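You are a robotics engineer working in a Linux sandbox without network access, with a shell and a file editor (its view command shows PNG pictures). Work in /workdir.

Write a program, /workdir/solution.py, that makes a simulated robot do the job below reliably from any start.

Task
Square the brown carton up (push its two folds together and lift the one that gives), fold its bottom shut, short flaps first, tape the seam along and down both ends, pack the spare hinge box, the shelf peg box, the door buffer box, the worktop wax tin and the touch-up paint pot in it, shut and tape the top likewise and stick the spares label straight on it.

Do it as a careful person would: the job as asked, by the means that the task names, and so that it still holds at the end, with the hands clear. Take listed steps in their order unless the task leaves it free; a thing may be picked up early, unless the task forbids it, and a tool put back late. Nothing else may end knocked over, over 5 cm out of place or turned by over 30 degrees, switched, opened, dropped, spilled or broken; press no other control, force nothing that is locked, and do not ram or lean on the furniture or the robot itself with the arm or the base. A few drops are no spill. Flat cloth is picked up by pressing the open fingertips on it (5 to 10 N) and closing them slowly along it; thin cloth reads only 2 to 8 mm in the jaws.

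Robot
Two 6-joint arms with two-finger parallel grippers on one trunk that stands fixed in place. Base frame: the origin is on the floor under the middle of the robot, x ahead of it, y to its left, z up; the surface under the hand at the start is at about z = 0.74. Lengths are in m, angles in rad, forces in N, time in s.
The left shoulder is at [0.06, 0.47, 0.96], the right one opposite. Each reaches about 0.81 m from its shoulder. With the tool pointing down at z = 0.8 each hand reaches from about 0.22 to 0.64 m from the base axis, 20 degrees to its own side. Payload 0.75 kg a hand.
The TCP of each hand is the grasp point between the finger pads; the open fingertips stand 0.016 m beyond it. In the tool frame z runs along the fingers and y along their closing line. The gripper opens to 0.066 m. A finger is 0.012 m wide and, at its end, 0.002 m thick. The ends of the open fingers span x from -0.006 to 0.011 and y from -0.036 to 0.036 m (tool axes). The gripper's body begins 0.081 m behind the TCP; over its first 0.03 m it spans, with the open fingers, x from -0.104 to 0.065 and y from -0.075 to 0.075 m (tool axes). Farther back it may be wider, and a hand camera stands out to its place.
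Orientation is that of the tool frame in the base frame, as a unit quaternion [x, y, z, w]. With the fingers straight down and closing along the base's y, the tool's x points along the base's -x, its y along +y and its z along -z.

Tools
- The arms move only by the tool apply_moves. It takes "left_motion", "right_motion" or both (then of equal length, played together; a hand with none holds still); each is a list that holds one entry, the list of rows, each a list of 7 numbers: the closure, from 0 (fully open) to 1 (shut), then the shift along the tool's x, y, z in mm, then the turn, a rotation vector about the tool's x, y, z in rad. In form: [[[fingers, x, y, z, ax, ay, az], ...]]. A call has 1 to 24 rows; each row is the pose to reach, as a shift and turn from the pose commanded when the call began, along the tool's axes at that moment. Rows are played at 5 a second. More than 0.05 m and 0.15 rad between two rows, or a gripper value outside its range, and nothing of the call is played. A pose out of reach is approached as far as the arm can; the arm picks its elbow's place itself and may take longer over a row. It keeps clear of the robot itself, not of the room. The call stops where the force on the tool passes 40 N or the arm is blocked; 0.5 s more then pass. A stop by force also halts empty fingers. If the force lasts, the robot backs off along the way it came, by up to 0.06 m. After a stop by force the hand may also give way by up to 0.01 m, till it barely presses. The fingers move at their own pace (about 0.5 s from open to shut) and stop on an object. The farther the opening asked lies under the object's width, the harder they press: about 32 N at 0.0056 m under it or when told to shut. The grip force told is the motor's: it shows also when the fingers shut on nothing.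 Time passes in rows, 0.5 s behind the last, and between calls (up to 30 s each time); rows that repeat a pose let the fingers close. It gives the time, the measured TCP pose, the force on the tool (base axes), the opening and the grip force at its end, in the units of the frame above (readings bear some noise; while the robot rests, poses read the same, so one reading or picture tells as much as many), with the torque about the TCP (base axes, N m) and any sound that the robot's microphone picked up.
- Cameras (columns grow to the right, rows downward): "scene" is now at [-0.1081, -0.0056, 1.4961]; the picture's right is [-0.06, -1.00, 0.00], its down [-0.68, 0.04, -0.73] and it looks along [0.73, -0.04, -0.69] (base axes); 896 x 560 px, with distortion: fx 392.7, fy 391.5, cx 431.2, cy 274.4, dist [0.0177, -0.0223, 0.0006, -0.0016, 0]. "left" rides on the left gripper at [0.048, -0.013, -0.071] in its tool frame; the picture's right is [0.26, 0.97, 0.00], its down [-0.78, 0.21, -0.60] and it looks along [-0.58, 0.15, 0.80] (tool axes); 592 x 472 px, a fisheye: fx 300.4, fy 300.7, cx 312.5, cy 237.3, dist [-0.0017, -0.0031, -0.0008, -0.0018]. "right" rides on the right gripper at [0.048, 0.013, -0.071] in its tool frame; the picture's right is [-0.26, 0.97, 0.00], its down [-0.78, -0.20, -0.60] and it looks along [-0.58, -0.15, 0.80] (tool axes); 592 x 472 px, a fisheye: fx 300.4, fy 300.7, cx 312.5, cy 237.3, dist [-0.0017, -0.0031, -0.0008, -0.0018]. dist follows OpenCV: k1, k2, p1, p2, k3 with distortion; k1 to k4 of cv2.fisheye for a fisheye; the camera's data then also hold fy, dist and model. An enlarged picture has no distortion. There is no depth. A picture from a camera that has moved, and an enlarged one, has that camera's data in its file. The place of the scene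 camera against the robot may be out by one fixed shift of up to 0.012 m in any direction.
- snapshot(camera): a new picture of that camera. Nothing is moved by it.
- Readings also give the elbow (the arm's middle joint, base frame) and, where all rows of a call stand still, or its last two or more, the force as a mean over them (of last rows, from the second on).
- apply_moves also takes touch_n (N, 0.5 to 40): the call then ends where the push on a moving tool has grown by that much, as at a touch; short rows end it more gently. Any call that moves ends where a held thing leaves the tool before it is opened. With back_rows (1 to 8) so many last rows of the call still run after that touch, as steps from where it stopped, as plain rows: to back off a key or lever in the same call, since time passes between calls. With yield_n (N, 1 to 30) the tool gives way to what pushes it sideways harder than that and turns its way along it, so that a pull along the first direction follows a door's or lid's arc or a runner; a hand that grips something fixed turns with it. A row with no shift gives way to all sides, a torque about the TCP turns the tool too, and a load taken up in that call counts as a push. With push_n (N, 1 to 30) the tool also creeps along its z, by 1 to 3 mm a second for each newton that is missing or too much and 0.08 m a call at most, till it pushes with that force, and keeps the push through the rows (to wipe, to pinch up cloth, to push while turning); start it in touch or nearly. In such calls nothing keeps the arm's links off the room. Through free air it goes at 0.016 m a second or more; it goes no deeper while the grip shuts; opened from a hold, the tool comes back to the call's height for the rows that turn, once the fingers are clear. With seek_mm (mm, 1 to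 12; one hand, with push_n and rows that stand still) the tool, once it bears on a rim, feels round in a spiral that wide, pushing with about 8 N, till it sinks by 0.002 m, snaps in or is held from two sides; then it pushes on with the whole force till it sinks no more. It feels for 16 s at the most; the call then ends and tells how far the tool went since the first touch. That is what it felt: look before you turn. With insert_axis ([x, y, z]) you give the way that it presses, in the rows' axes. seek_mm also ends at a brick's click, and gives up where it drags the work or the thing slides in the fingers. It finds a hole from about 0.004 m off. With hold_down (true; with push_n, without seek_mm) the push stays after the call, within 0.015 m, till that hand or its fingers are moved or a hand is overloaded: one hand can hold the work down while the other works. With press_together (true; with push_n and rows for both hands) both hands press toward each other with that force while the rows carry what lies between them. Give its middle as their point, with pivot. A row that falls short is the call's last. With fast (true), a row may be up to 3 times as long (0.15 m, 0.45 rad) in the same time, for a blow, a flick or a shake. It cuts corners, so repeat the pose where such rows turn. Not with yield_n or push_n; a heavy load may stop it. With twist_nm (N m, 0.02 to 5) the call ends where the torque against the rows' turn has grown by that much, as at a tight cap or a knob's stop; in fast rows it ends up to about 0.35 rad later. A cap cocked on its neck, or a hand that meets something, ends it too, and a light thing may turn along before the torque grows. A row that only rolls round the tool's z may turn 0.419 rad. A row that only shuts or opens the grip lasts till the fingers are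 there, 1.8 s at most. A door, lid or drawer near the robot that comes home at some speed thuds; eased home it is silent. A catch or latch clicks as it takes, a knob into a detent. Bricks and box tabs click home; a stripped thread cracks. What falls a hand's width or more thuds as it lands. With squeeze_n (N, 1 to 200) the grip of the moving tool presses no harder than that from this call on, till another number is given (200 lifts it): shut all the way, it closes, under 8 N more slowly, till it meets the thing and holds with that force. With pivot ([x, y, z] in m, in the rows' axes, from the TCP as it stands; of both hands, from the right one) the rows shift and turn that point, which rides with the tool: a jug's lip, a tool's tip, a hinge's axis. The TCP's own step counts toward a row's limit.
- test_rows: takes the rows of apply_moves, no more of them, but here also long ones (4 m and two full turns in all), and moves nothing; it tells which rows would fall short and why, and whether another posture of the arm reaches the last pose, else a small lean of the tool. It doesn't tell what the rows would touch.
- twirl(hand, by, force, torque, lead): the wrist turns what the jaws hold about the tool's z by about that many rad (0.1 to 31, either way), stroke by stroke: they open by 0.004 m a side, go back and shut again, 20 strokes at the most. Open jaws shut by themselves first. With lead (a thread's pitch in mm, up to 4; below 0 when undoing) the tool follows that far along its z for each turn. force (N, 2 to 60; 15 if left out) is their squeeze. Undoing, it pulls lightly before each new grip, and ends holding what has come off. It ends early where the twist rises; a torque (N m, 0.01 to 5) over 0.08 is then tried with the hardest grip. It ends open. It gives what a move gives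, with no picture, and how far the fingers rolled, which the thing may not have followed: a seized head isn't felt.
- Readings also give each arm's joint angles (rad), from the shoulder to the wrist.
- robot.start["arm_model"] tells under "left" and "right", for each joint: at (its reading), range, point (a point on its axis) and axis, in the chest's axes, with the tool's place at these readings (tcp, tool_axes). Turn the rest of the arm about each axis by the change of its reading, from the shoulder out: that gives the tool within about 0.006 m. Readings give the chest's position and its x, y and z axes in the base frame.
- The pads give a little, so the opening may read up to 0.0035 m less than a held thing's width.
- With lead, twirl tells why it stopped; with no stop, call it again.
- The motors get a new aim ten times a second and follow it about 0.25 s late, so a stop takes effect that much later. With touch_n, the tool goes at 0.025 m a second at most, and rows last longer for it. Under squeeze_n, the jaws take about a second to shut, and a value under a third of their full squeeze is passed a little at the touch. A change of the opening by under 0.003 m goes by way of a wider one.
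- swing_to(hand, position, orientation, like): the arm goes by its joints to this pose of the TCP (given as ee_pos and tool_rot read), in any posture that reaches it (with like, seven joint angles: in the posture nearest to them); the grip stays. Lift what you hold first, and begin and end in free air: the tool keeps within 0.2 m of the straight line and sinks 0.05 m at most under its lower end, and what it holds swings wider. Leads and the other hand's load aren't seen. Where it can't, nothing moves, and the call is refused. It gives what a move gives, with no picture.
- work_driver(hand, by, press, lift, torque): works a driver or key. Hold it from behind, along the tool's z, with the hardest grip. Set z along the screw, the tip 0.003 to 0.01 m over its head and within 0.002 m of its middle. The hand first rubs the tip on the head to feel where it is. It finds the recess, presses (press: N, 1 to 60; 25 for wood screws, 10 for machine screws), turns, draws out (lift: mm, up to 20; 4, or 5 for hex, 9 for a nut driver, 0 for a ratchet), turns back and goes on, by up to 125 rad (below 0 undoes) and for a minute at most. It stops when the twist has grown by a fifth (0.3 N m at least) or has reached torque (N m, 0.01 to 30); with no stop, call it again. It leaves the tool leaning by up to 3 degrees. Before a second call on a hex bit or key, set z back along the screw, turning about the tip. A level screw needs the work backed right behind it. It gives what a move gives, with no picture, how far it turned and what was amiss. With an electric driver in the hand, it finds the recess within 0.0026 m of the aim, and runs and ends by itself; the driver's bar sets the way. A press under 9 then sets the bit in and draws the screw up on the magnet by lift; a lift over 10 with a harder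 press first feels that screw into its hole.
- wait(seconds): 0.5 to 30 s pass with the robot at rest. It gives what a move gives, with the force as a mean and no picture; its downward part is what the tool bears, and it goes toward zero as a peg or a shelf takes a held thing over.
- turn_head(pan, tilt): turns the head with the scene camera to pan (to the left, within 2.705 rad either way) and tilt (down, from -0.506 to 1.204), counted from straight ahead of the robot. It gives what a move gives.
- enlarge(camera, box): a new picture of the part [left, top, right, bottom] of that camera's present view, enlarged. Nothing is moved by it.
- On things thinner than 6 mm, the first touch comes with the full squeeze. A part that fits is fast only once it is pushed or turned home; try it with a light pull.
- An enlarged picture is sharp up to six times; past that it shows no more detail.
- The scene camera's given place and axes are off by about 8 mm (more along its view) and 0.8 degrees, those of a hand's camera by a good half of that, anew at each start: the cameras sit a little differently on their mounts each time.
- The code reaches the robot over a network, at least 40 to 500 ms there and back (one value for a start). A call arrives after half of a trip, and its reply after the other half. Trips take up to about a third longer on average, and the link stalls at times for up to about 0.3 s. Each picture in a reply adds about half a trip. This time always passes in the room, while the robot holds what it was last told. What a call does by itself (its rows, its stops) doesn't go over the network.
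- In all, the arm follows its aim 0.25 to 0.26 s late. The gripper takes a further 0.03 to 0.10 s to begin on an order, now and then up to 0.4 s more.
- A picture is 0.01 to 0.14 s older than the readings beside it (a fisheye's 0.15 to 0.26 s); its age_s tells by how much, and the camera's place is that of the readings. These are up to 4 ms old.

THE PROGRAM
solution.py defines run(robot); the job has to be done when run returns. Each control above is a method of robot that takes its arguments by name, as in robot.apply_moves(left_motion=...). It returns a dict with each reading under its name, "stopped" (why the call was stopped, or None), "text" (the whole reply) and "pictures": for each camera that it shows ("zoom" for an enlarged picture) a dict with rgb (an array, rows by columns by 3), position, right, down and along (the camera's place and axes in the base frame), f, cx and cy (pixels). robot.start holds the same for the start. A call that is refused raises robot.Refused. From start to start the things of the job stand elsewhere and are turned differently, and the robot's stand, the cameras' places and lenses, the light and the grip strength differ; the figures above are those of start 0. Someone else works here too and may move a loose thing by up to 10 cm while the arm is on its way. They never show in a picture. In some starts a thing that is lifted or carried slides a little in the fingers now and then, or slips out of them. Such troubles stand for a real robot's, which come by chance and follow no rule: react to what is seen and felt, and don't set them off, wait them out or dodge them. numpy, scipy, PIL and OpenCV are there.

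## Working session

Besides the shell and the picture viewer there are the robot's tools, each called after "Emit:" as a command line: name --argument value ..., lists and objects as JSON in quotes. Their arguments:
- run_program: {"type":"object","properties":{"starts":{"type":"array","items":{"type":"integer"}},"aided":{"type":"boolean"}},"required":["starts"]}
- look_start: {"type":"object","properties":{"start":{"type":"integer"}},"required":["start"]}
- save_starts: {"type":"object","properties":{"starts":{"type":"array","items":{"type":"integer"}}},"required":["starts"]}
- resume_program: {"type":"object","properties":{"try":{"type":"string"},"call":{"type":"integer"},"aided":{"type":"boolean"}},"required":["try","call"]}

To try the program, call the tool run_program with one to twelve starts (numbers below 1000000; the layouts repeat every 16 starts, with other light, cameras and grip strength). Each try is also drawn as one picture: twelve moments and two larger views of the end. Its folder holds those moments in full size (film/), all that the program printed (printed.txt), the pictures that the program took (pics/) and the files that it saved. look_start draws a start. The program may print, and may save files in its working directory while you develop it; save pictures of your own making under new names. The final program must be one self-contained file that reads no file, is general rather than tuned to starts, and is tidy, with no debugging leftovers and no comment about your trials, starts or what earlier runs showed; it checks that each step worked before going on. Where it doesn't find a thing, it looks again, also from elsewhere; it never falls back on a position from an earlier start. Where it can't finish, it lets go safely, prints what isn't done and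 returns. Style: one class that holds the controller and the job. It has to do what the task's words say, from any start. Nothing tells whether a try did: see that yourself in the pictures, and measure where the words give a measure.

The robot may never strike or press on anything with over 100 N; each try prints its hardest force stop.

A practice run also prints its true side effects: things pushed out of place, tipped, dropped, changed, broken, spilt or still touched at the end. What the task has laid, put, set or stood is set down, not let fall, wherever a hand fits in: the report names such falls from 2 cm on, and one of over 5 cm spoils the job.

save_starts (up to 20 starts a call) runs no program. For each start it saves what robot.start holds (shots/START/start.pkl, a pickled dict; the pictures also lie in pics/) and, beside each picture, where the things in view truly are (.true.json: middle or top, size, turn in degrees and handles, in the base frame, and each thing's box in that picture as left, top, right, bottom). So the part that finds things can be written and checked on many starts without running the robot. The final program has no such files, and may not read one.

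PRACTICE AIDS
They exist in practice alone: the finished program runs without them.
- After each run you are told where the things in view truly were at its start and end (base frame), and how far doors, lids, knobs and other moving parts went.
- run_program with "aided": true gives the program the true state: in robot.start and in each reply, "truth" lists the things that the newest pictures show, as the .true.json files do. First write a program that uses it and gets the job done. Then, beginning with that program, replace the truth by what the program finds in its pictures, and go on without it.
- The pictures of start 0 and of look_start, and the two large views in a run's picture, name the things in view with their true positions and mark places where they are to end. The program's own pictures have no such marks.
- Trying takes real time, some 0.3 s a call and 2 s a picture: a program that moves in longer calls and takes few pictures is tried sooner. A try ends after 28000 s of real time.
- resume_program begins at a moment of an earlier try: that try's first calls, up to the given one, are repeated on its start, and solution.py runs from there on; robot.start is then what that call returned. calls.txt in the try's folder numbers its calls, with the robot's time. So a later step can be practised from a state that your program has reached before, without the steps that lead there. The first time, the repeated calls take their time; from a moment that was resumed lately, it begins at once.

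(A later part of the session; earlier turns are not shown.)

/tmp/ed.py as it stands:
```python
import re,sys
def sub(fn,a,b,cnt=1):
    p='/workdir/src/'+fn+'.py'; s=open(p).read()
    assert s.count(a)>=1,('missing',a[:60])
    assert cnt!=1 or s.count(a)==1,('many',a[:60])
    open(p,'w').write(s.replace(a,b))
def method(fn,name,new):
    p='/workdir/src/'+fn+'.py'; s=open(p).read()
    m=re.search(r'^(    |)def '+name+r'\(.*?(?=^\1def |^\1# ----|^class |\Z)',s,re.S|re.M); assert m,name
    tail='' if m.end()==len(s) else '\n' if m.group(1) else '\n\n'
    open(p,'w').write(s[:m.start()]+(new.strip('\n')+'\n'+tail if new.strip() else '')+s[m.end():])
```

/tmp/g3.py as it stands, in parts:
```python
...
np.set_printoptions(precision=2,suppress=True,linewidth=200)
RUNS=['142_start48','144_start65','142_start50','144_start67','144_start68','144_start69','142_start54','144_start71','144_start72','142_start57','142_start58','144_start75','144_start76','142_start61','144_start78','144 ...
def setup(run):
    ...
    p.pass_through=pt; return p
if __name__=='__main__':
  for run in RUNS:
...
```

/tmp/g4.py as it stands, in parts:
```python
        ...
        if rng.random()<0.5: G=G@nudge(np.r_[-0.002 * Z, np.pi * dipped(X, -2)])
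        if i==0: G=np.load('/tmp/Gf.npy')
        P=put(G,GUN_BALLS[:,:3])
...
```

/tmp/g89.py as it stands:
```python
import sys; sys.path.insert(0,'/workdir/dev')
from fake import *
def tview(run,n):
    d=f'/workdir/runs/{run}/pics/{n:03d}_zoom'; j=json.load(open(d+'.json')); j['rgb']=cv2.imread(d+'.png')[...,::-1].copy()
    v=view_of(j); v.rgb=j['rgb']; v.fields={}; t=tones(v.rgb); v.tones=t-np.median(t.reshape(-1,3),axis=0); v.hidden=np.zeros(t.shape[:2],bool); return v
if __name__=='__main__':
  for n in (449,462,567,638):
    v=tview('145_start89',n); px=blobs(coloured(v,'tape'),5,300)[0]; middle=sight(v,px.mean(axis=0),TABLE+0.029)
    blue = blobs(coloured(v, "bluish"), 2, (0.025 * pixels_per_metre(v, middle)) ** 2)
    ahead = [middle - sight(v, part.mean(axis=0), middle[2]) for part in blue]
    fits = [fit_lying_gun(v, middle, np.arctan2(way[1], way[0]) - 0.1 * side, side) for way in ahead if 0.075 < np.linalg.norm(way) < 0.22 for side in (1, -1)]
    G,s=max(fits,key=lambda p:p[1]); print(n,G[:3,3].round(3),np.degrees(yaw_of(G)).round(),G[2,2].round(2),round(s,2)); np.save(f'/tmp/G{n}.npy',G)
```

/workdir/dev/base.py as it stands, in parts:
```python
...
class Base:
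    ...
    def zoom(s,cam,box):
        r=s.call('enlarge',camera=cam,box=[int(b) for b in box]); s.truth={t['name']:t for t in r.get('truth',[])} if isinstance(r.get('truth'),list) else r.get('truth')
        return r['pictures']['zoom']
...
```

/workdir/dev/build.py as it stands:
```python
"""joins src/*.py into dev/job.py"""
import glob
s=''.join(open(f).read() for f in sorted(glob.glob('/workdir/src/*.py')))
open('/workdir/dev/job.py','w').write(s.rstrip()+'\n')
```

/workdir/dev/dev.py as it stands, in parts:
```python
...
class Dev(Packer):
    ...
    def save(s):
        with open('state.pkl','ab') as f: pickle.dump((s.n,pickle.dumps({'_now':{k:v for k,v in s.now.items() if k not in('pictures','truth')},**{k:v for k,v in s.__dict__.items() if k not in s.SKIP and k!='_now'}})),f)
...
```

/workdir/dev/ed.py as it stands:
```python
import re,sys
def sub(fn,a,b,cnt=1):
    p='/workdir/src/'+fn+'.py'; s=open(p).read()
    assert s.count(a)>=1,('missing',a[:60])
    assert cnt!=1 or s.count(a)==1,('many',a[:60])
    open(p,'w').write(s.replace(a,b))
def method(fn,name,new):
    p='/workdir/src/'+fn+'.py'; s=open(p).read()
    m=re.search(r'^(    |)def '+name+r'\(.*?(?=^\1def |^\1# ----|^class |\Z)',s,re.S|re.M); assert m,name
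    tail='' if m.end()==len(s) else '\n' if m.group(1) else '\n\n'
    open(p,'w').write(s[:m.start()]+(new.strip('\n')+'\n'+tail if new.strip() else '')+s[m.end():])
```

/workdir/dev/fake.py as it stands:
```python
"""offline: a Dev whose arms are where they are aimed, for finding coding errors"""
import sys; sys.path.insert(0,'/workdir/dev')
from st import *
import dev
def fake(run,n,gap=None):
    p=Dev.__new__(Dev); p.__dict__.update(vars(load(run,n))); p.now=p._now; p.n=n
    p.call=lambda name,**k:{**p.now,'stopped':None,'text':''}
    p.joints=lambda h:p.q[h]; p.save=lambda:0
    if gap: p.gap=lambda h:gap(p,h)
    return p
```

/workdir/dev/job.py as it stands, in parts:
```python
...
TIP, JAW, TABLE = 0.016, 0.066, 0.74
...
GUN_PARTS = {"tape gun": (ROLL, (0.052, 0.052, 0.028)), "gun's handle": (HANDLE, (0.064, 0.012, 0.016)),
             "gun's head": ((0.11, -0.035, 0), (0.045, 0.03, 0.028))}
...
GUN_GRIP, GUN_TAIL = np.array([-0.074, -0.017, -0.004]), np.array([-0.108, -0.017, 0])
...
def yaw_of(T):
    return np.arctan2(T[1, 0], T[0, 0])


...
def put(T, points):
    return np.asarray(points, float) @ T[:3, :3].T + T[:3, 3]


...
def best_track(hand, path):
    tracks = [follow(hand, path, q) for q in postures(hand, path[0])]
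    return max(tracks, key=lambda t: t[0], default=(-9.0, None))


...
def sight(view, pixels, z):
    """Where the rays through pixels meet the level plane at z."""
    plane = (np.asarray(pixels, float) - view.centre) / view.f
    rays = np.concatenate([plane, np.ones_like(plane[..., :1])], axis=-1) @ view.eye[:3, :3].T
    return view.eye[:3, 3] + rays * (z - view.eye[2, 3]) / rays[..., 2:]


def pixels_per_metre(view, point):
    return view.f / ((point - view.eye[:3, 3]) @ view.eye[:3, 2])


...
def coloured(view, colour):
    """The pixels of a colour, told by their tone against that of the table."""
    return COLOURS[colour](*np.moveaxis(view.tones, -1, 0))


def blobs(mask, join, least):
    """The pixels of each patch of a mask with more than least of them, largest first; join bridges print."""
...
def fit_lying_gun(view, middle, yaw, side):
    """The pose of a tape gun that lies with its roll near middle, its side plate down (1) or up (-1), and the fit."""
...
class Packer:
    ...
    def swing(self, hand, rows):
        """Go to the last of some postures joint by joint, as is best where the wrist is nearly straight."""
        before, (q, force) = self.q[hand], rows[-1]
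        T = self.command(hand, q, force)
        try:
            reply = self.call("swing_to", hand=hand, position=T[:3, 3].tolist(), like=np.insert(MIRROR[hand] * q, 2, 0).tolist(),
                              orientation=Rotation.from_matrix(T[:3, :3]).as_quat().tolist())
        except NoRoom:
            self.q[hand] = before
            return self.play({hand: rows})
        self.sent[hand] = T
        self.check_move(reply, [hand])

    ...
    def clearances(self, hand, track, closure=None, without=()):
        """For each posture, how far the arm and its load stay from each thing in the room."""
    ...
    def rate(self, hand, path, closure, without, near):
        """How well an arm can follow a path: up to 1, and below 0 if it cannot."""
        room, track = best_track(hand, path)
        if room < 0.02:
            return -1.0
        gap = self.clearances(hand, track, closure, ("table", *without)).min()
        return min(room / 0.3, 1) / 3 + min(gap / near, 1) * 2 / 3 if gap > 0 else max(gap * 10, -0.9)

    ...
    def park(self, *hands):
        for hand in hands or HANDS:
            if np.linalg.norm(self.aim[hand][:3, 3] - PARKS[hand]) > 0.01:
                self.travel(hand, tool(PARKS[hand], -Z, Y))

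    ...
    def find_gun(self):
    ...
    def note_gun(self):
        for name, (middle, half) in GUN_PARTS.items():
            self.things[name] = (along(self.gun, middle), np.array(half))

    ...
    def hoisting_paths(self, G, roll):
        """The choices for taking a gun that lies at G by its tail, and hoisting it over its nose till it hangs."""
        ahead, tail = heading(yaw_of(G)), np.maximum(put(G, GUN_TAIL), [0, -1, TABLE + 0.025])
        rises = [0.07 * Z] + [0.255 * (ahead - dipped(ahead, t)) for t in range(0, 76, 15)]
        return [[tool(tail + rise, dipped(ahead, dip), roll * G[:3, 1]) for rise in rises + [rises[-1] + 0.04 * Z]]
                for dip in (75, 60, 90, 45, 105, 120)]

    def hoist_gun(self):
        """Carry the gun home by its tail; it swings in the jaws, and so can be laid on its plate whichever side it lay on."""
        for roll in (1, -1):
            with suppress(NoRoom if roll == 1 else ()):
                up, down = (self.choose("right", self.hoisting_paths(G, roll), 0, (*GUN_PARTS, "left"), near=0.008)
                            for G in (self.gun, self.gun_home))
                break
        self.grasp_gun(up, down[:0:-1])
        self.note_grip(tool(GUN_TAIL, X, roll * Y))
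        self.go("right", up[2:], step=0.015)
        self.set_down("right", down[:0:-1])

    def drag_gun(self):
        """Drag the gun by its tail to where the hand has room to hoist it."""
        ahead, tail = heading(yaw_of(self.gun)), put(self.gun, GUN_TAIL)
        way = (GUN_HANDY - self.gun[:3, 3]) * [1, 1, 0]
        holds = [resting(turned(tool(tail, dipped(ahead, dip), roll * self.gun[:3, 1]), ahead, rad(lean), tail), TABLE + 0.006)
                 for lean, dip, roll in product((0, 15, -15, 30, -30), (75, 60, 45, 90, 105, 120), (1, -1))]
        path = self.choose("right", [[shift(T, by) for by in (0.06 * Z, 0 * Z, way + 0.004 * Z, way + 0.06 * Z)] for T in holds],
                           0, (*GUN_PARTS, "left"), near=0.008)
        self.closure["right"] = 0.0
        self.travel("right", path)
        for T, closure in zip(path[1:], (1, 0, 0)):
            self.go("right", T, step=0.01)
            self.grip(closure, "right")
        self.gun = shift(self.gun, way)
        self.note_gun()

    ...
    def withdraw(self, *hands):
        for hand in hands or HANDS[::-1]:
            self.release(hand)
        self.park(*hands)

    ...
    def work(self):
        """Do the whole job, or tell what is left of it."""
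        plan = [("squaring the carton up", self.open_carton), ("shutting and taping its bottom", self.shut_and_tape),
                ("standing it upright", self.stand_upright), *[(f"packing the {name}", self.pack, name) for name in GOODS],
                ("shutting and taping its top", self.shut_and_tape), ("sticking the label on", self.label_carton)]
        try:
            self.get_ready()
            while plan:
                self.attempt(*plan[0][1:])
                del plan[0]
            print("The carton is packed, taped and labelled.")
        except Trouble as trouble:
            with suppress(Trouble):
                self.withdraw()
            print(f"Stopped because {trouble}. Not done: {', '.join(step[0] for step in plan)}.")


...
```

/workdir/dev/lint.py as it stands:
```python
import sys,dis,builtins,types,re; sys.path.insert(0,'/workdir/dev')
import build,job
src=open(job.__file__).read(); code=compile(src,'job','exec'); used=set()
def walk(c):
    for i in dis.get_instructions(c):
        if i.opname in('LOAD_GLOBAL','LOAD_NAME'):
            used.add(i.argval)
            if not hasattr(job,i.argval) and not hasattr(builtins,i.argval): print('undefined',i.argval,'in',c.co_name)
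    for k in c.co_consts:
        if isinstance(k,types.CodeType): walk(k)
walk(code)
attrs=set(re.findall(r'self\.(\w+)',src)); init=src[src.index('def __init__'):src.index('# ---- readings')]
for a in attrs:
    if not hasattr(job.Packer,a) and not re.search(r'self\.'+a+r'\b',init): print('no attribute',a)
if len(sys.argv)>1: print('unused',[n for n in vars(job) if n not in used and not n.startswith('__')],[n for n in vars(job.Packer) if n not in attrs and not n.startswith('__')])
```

View /workdir/tmp/m.png

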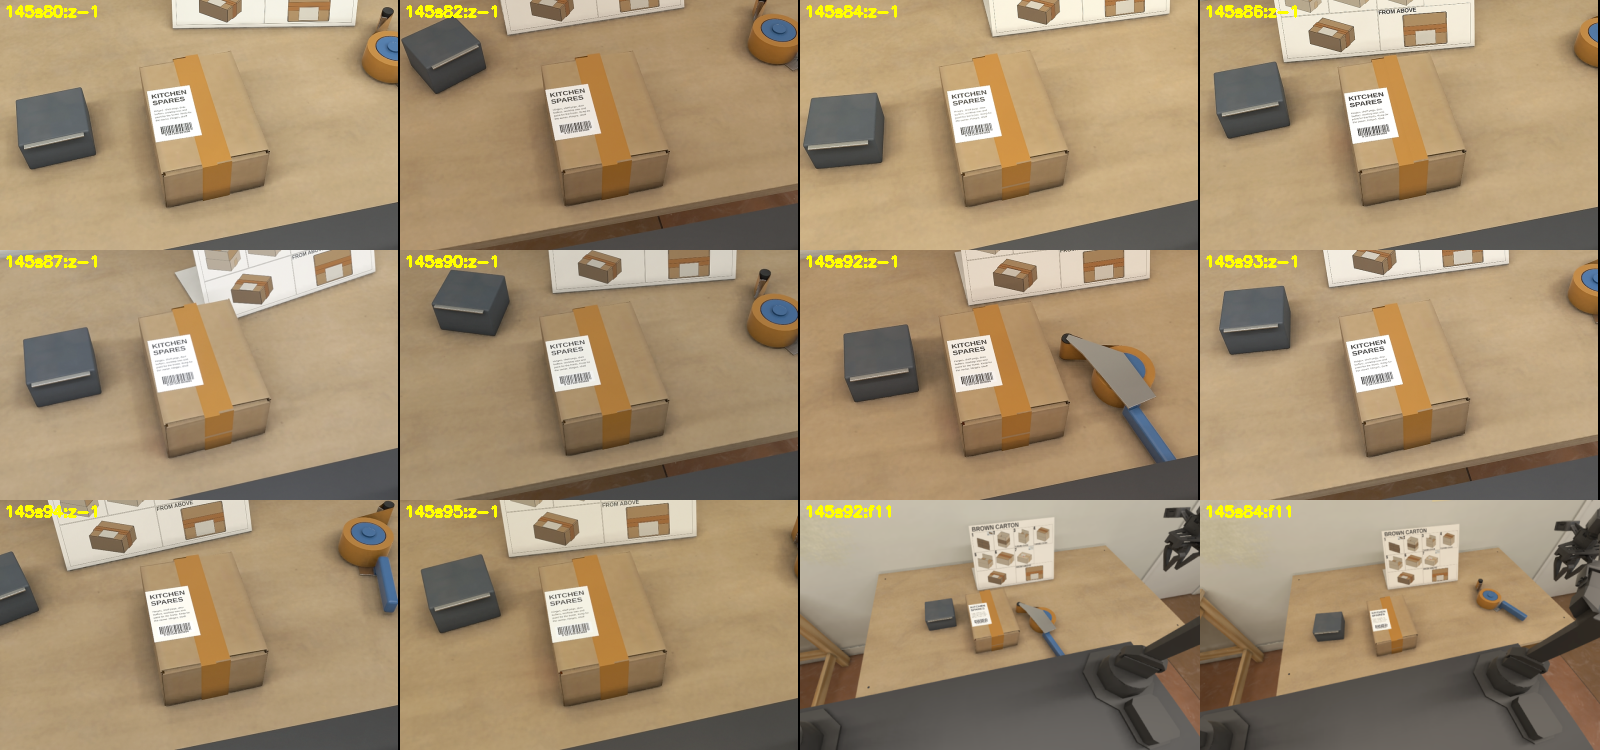

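```bash
cd /workdir; cat runs/145_start92/printed.txt; tail -150 runs/145_start92/calls.txt | head -75 | awk '{printf "%s:%s:%s ", $1,$2,substr($4,1,3)}'; echo; cat > /tmp/g5.py <<'E'
exec(open('/tmp/g89.py').read().split("if __name__")[0]); exec(open('/tmp/g3.py').read().split("if __name__")[0])
fs=sorted(int(f.split('/')[-1].split('_')[0]) for f in glob.glob('/workdir/runs/145_start92/pics/*zoom.png'))
v=tview('145_start92',fs[-1]); best=(None,0)
for px in blobs(coloured(v,'tape'),7,500)[:3]:
    middle=sight(v,px.mean(axis=0),TABLE+0.029)
    blue = blobs(coloured(v, "bluish"), 2, (0.025 * pixels_per_metre(v, middle)) ** 2)
    ahead = [middle - sight(v, part.mean(axis=0), middle[2]) for part in blue]
    best=max([best]+[fit_lying_gun(v, middle, np.arctan2(way[1], way[0]) + 0.1, -1) for way in ahead if 0.075 < np.linalg.norm(way) < 0.22],key=lambda p:p[1])
G=best[0]; print(G[:3,3],np.degrees(yaw_of(G)),best[1],put(G,GUN_TAIL)); np.save('/tmp/G92.npy',G)
p=setup('144_start76'); p.park(); p.gun=G; p.note_gun(); names=['table']+[n for n in p.things if n not in GUN_PARTS]+['sh']
for roll in (1,-1):
    for dip,path in zip((75, 60, 90, 45, 105, 120),p.hoisting_paths(G,roll)):
        room,tr=best_track('right',path); c=p.clearances('right',tr,0,('table',*GUN_PARTS,'left')).min(axis=0)
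        print(roll,dip,round(room,2),round(p.rate('right',path,0,(*GUN_PARTS,'left'),0.008),2),{n:round(float(x),3) for n,x in zip(names,c) if x<0.06},tr[2])
E
OMP_NUM_THREADS=1 python3 /tmp/g5.py
```

```text
Drawing back, because the right hand has no room for its work.
Drawing back, because the right hand has no room for its work.
Drawing back, because the right hand has no room for its work.
Drawing back, because the right hand has no room for its work.
Once more, because the tape gun is not to be seen in the hand.
Drawing back, because the shelf peg box has moved.
Drawing back, because something has slipped out of the jaws.
Fetching the tape gun, because something has slipped out of the jaws.
Drawing back, because a move fell short: out of reach.
Drawing back, because a move fell short: out of reach.
Drawing back, because a move fell short: out of reach.
Drawing back, because a move fell short: out of reach.
The carton is packed, taped and labelled.
867:1917.5:app 868:1917.8:enl 869:1918.8:enl 870:1923.7:app 871:1924.0:enl 872:1926.3:app 873:1928.1:app 874:1930.6:app 875:1936.5:app 876:1937.9:app 877:1938.2:enl 878:1941.1:app 879:1942.1:app 880:1942.4:enl 881:1943.4:enl 882:1947.0:app 883:1948.3:app 884:1949.9:app 885:1950.2:enl 886:1955.7:app 887:1958.9:app 888:1959.2:enl 889:1963.3:app 890:1967.2:app 891:1969.6:app 892:1975.3:app 893:1980.8:app 894:1986.5:app 895:1992.1:app 896:1994.5:app 897:1999.0:app 898:2000.0:app 899:2001.4:app 900:2003.4:app 901:2004.9:app 902:2006.9:app 903:2008.7:app 904:2010.2:swi 905:2015.9:app 906:2016.9:app 907:2019.1:app 908:2020.1:app 909:2020.4:enl 910:2020.9:enl 911:2028.5:app 912:2030.5:app 913:2032.2:app 914:2033.2:app 915:2034.2:app 916:2035.6:app 917:2037.7:app 918:2039.1:app 919:2044.8:app 920:2046.9:app 921:2047.2:enl 922:2047.7:enl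 923:2049.9:enl 924:2050.4:enl 925:2051.3:enl 926:2058.8:app 927:2060.8:app 928:2062.6:app 929:2063.6:app 930:2065.0:app 931:2067.1:app 932:2068.6:app 933:2074.2:app 934:2076.2:app 935:2076.5:enl 936:2077.0:enl 937:2079.0:enl 938:2079.4:enl 939:2080.2:enl 940:2087.6:app 941:2089.6:app 
[ 0.36 -0.37  0.76] 11.75558408423358 0.5076223999670393 [ 0.25 -0.37  0.76]
1 75 -0.44 -1.0 {'table': 0.04, 'trunk': -0.017, 'carton': 0.042, 'near flap': 0.044, 'right flap': 0.044, 'sh': 0.026} [ 0.57  0.12  2.79 -1.77  0.09 -1.02]
1 60 -0.15 -1.0 {'table': 0.041, 'trunk': -0.048, 'carton': 0.042, 'near flap': 0.044, 'right flap': 0.044, 'sh': 0.014} [ 0.72  0.23  2.94 -2.65  0.55  0.02]
1 90 0.06 0.73 {'table': 0.039, 'trunk': 0.008, 'carton': 0.043, 'near flap': 0.045, 'right flap': 0.045, 'sh': 0.042} [ 0.48  0.16  2.62 -0.    0.36 -2.86]
1 45 0.06 -0.82 {'table': 0.013, 'trunk': -0.082, 'carton': 0.042, 'near flap': 0.044, 'right flap': 0.044, 'sh': -0.019} [ 0.95  0.59  3.   -2.59  1.15  0.33]
1 105 0.04 0.72 {'table': 0.039, 'trunk': 0.027, 'carton': 0.044, 'near flap': 0.047, 'right flap': 0.045} [ 0.43  0.28  2.44  0.09  0.68 -3.  ]
1 120 0.0 -1.0 {'table': 0.039, 'trunk': 0.044, 'carton': 0.022, 'left flap': 0.046, 'near flap': 0.025, 'right flap': 0.028} [ 0.39  0.43  2.26  0.11  0.97 -3.04]
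-1 75 -0.44 -1.0 {'table': 0.039, 'trunk': -0.023, 'carton': 0.044, 'near flap': 0.046, 'right flap': 0.045, 'sh': 0.056} [ 0.57  0.12  2.79 -1.77  0.09  2.12]
-1 60 -0.15 -1.0 {'table': 0.039, 'trunk': -0.037, 'carton': 0.043, 'near flap': 0.045, 'right flap': 0.044, 'sh': 0.014} [ 0.72  0.23  2.94  0.49 -0.55  0.02]
-1 90 0.48 -0.01 {'table': 0.039, 'trunk': -0.001, 'carton': 0.041, 'near flap': 0.044, 'right flap': 0.046} [ 0.48  0.16  2.62 -0.    0.36  0.28]
-1 45 0.06 -0.46 {'table': 0.029, 'trunk': -0.046, 'carton': 0.042, 'near flap': 0.044, 'right flap': 0.044, 'sh': -0.019} [ 0.95  0.59  3.    0.56 -1.15  0.33]
-1 105 0.31 1.0 {'table': 0.04, 'trunk': 0.023, 'carton': 0.015, 'near flap': 0.019, 'right flap': 0.02} [0.43 0.28 2.44 0.09 0.68 0.15]
-1 120 0.0 -1.0 {'table': 0.041, 'trunk': 0.041, 'carton': 0.003, 'left flap': 0.046, 'near flap': 0.012, 'right flap': 0.012} [0.39 0.43 2.26 0.11 0.97 0.1 ]
```

```bash
cd /workdir; cat > /tmp/e6.py <<'E'
import sys; sys.path.insert(0,'/workdir/dev')
from ed import *
sub('75_tape','''self.hoisting_paths(G, roll), 0, (*GUN_PARTS, "left"), near=0.008)''','''self.hoisting_paths(G, roll), 0, (*GUN_PARTS, "left"))''')
sub('75_tape','''                           0, (*GUN_PARTS, "left"), near=0.008)
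        self.closure''','''                           0, (*GUN_PARTS, "left"))
        self.closure''')
sub('75_tape','''            except NoRoom:
                self.drag_gun()''','''            except (NoRoom, Shortfall):
                self.withdraw("right")
                self.drag_gun()''')
sub('75_tape','''room to hoist it."""
''','''room to hoist it."""
        self.find_gun()
''')
sub('90_job','''("sticking the label on", self.label_carton)]''','''("sticking the label on", self.label_carton),
                ("putting the tape gun back", self.fetch_gun)]''')
E
python3 /tmp/e6.py; export OMP_NUM_THREADS=1; python3 dev/build.py; sed -i "s#if i==0: G=np.load('/tmp/Gf.npy')#if i<2: G=np.load(['/tmp/Gf.npy','/tmp/G92.npy'][i]); break#" /tmp/g4.py; (sleep 2; python3 /tmp/g4.py 1 144_start76 40) > /tmp/o1 2>&1 & python3 /tmp/g4.py 0 142_start57 40; wait; cat /tmp/o1; python3 dev/build.py; cp dev/job.py solution.py; python3 dev/lint.py; python3 -c "import solution"
```

```text
[ 0.72 -0.68] 79 1 tail [ 0.71 -0.79] 0.73 the right hand has no room for
39 of 40 6.35861873626709
[ 0.72 -0.7 ] 68 1 tail [ 0.7  -0.81] 0.72 the right hand has no room for
39 of 40 7.5537354946136475
```

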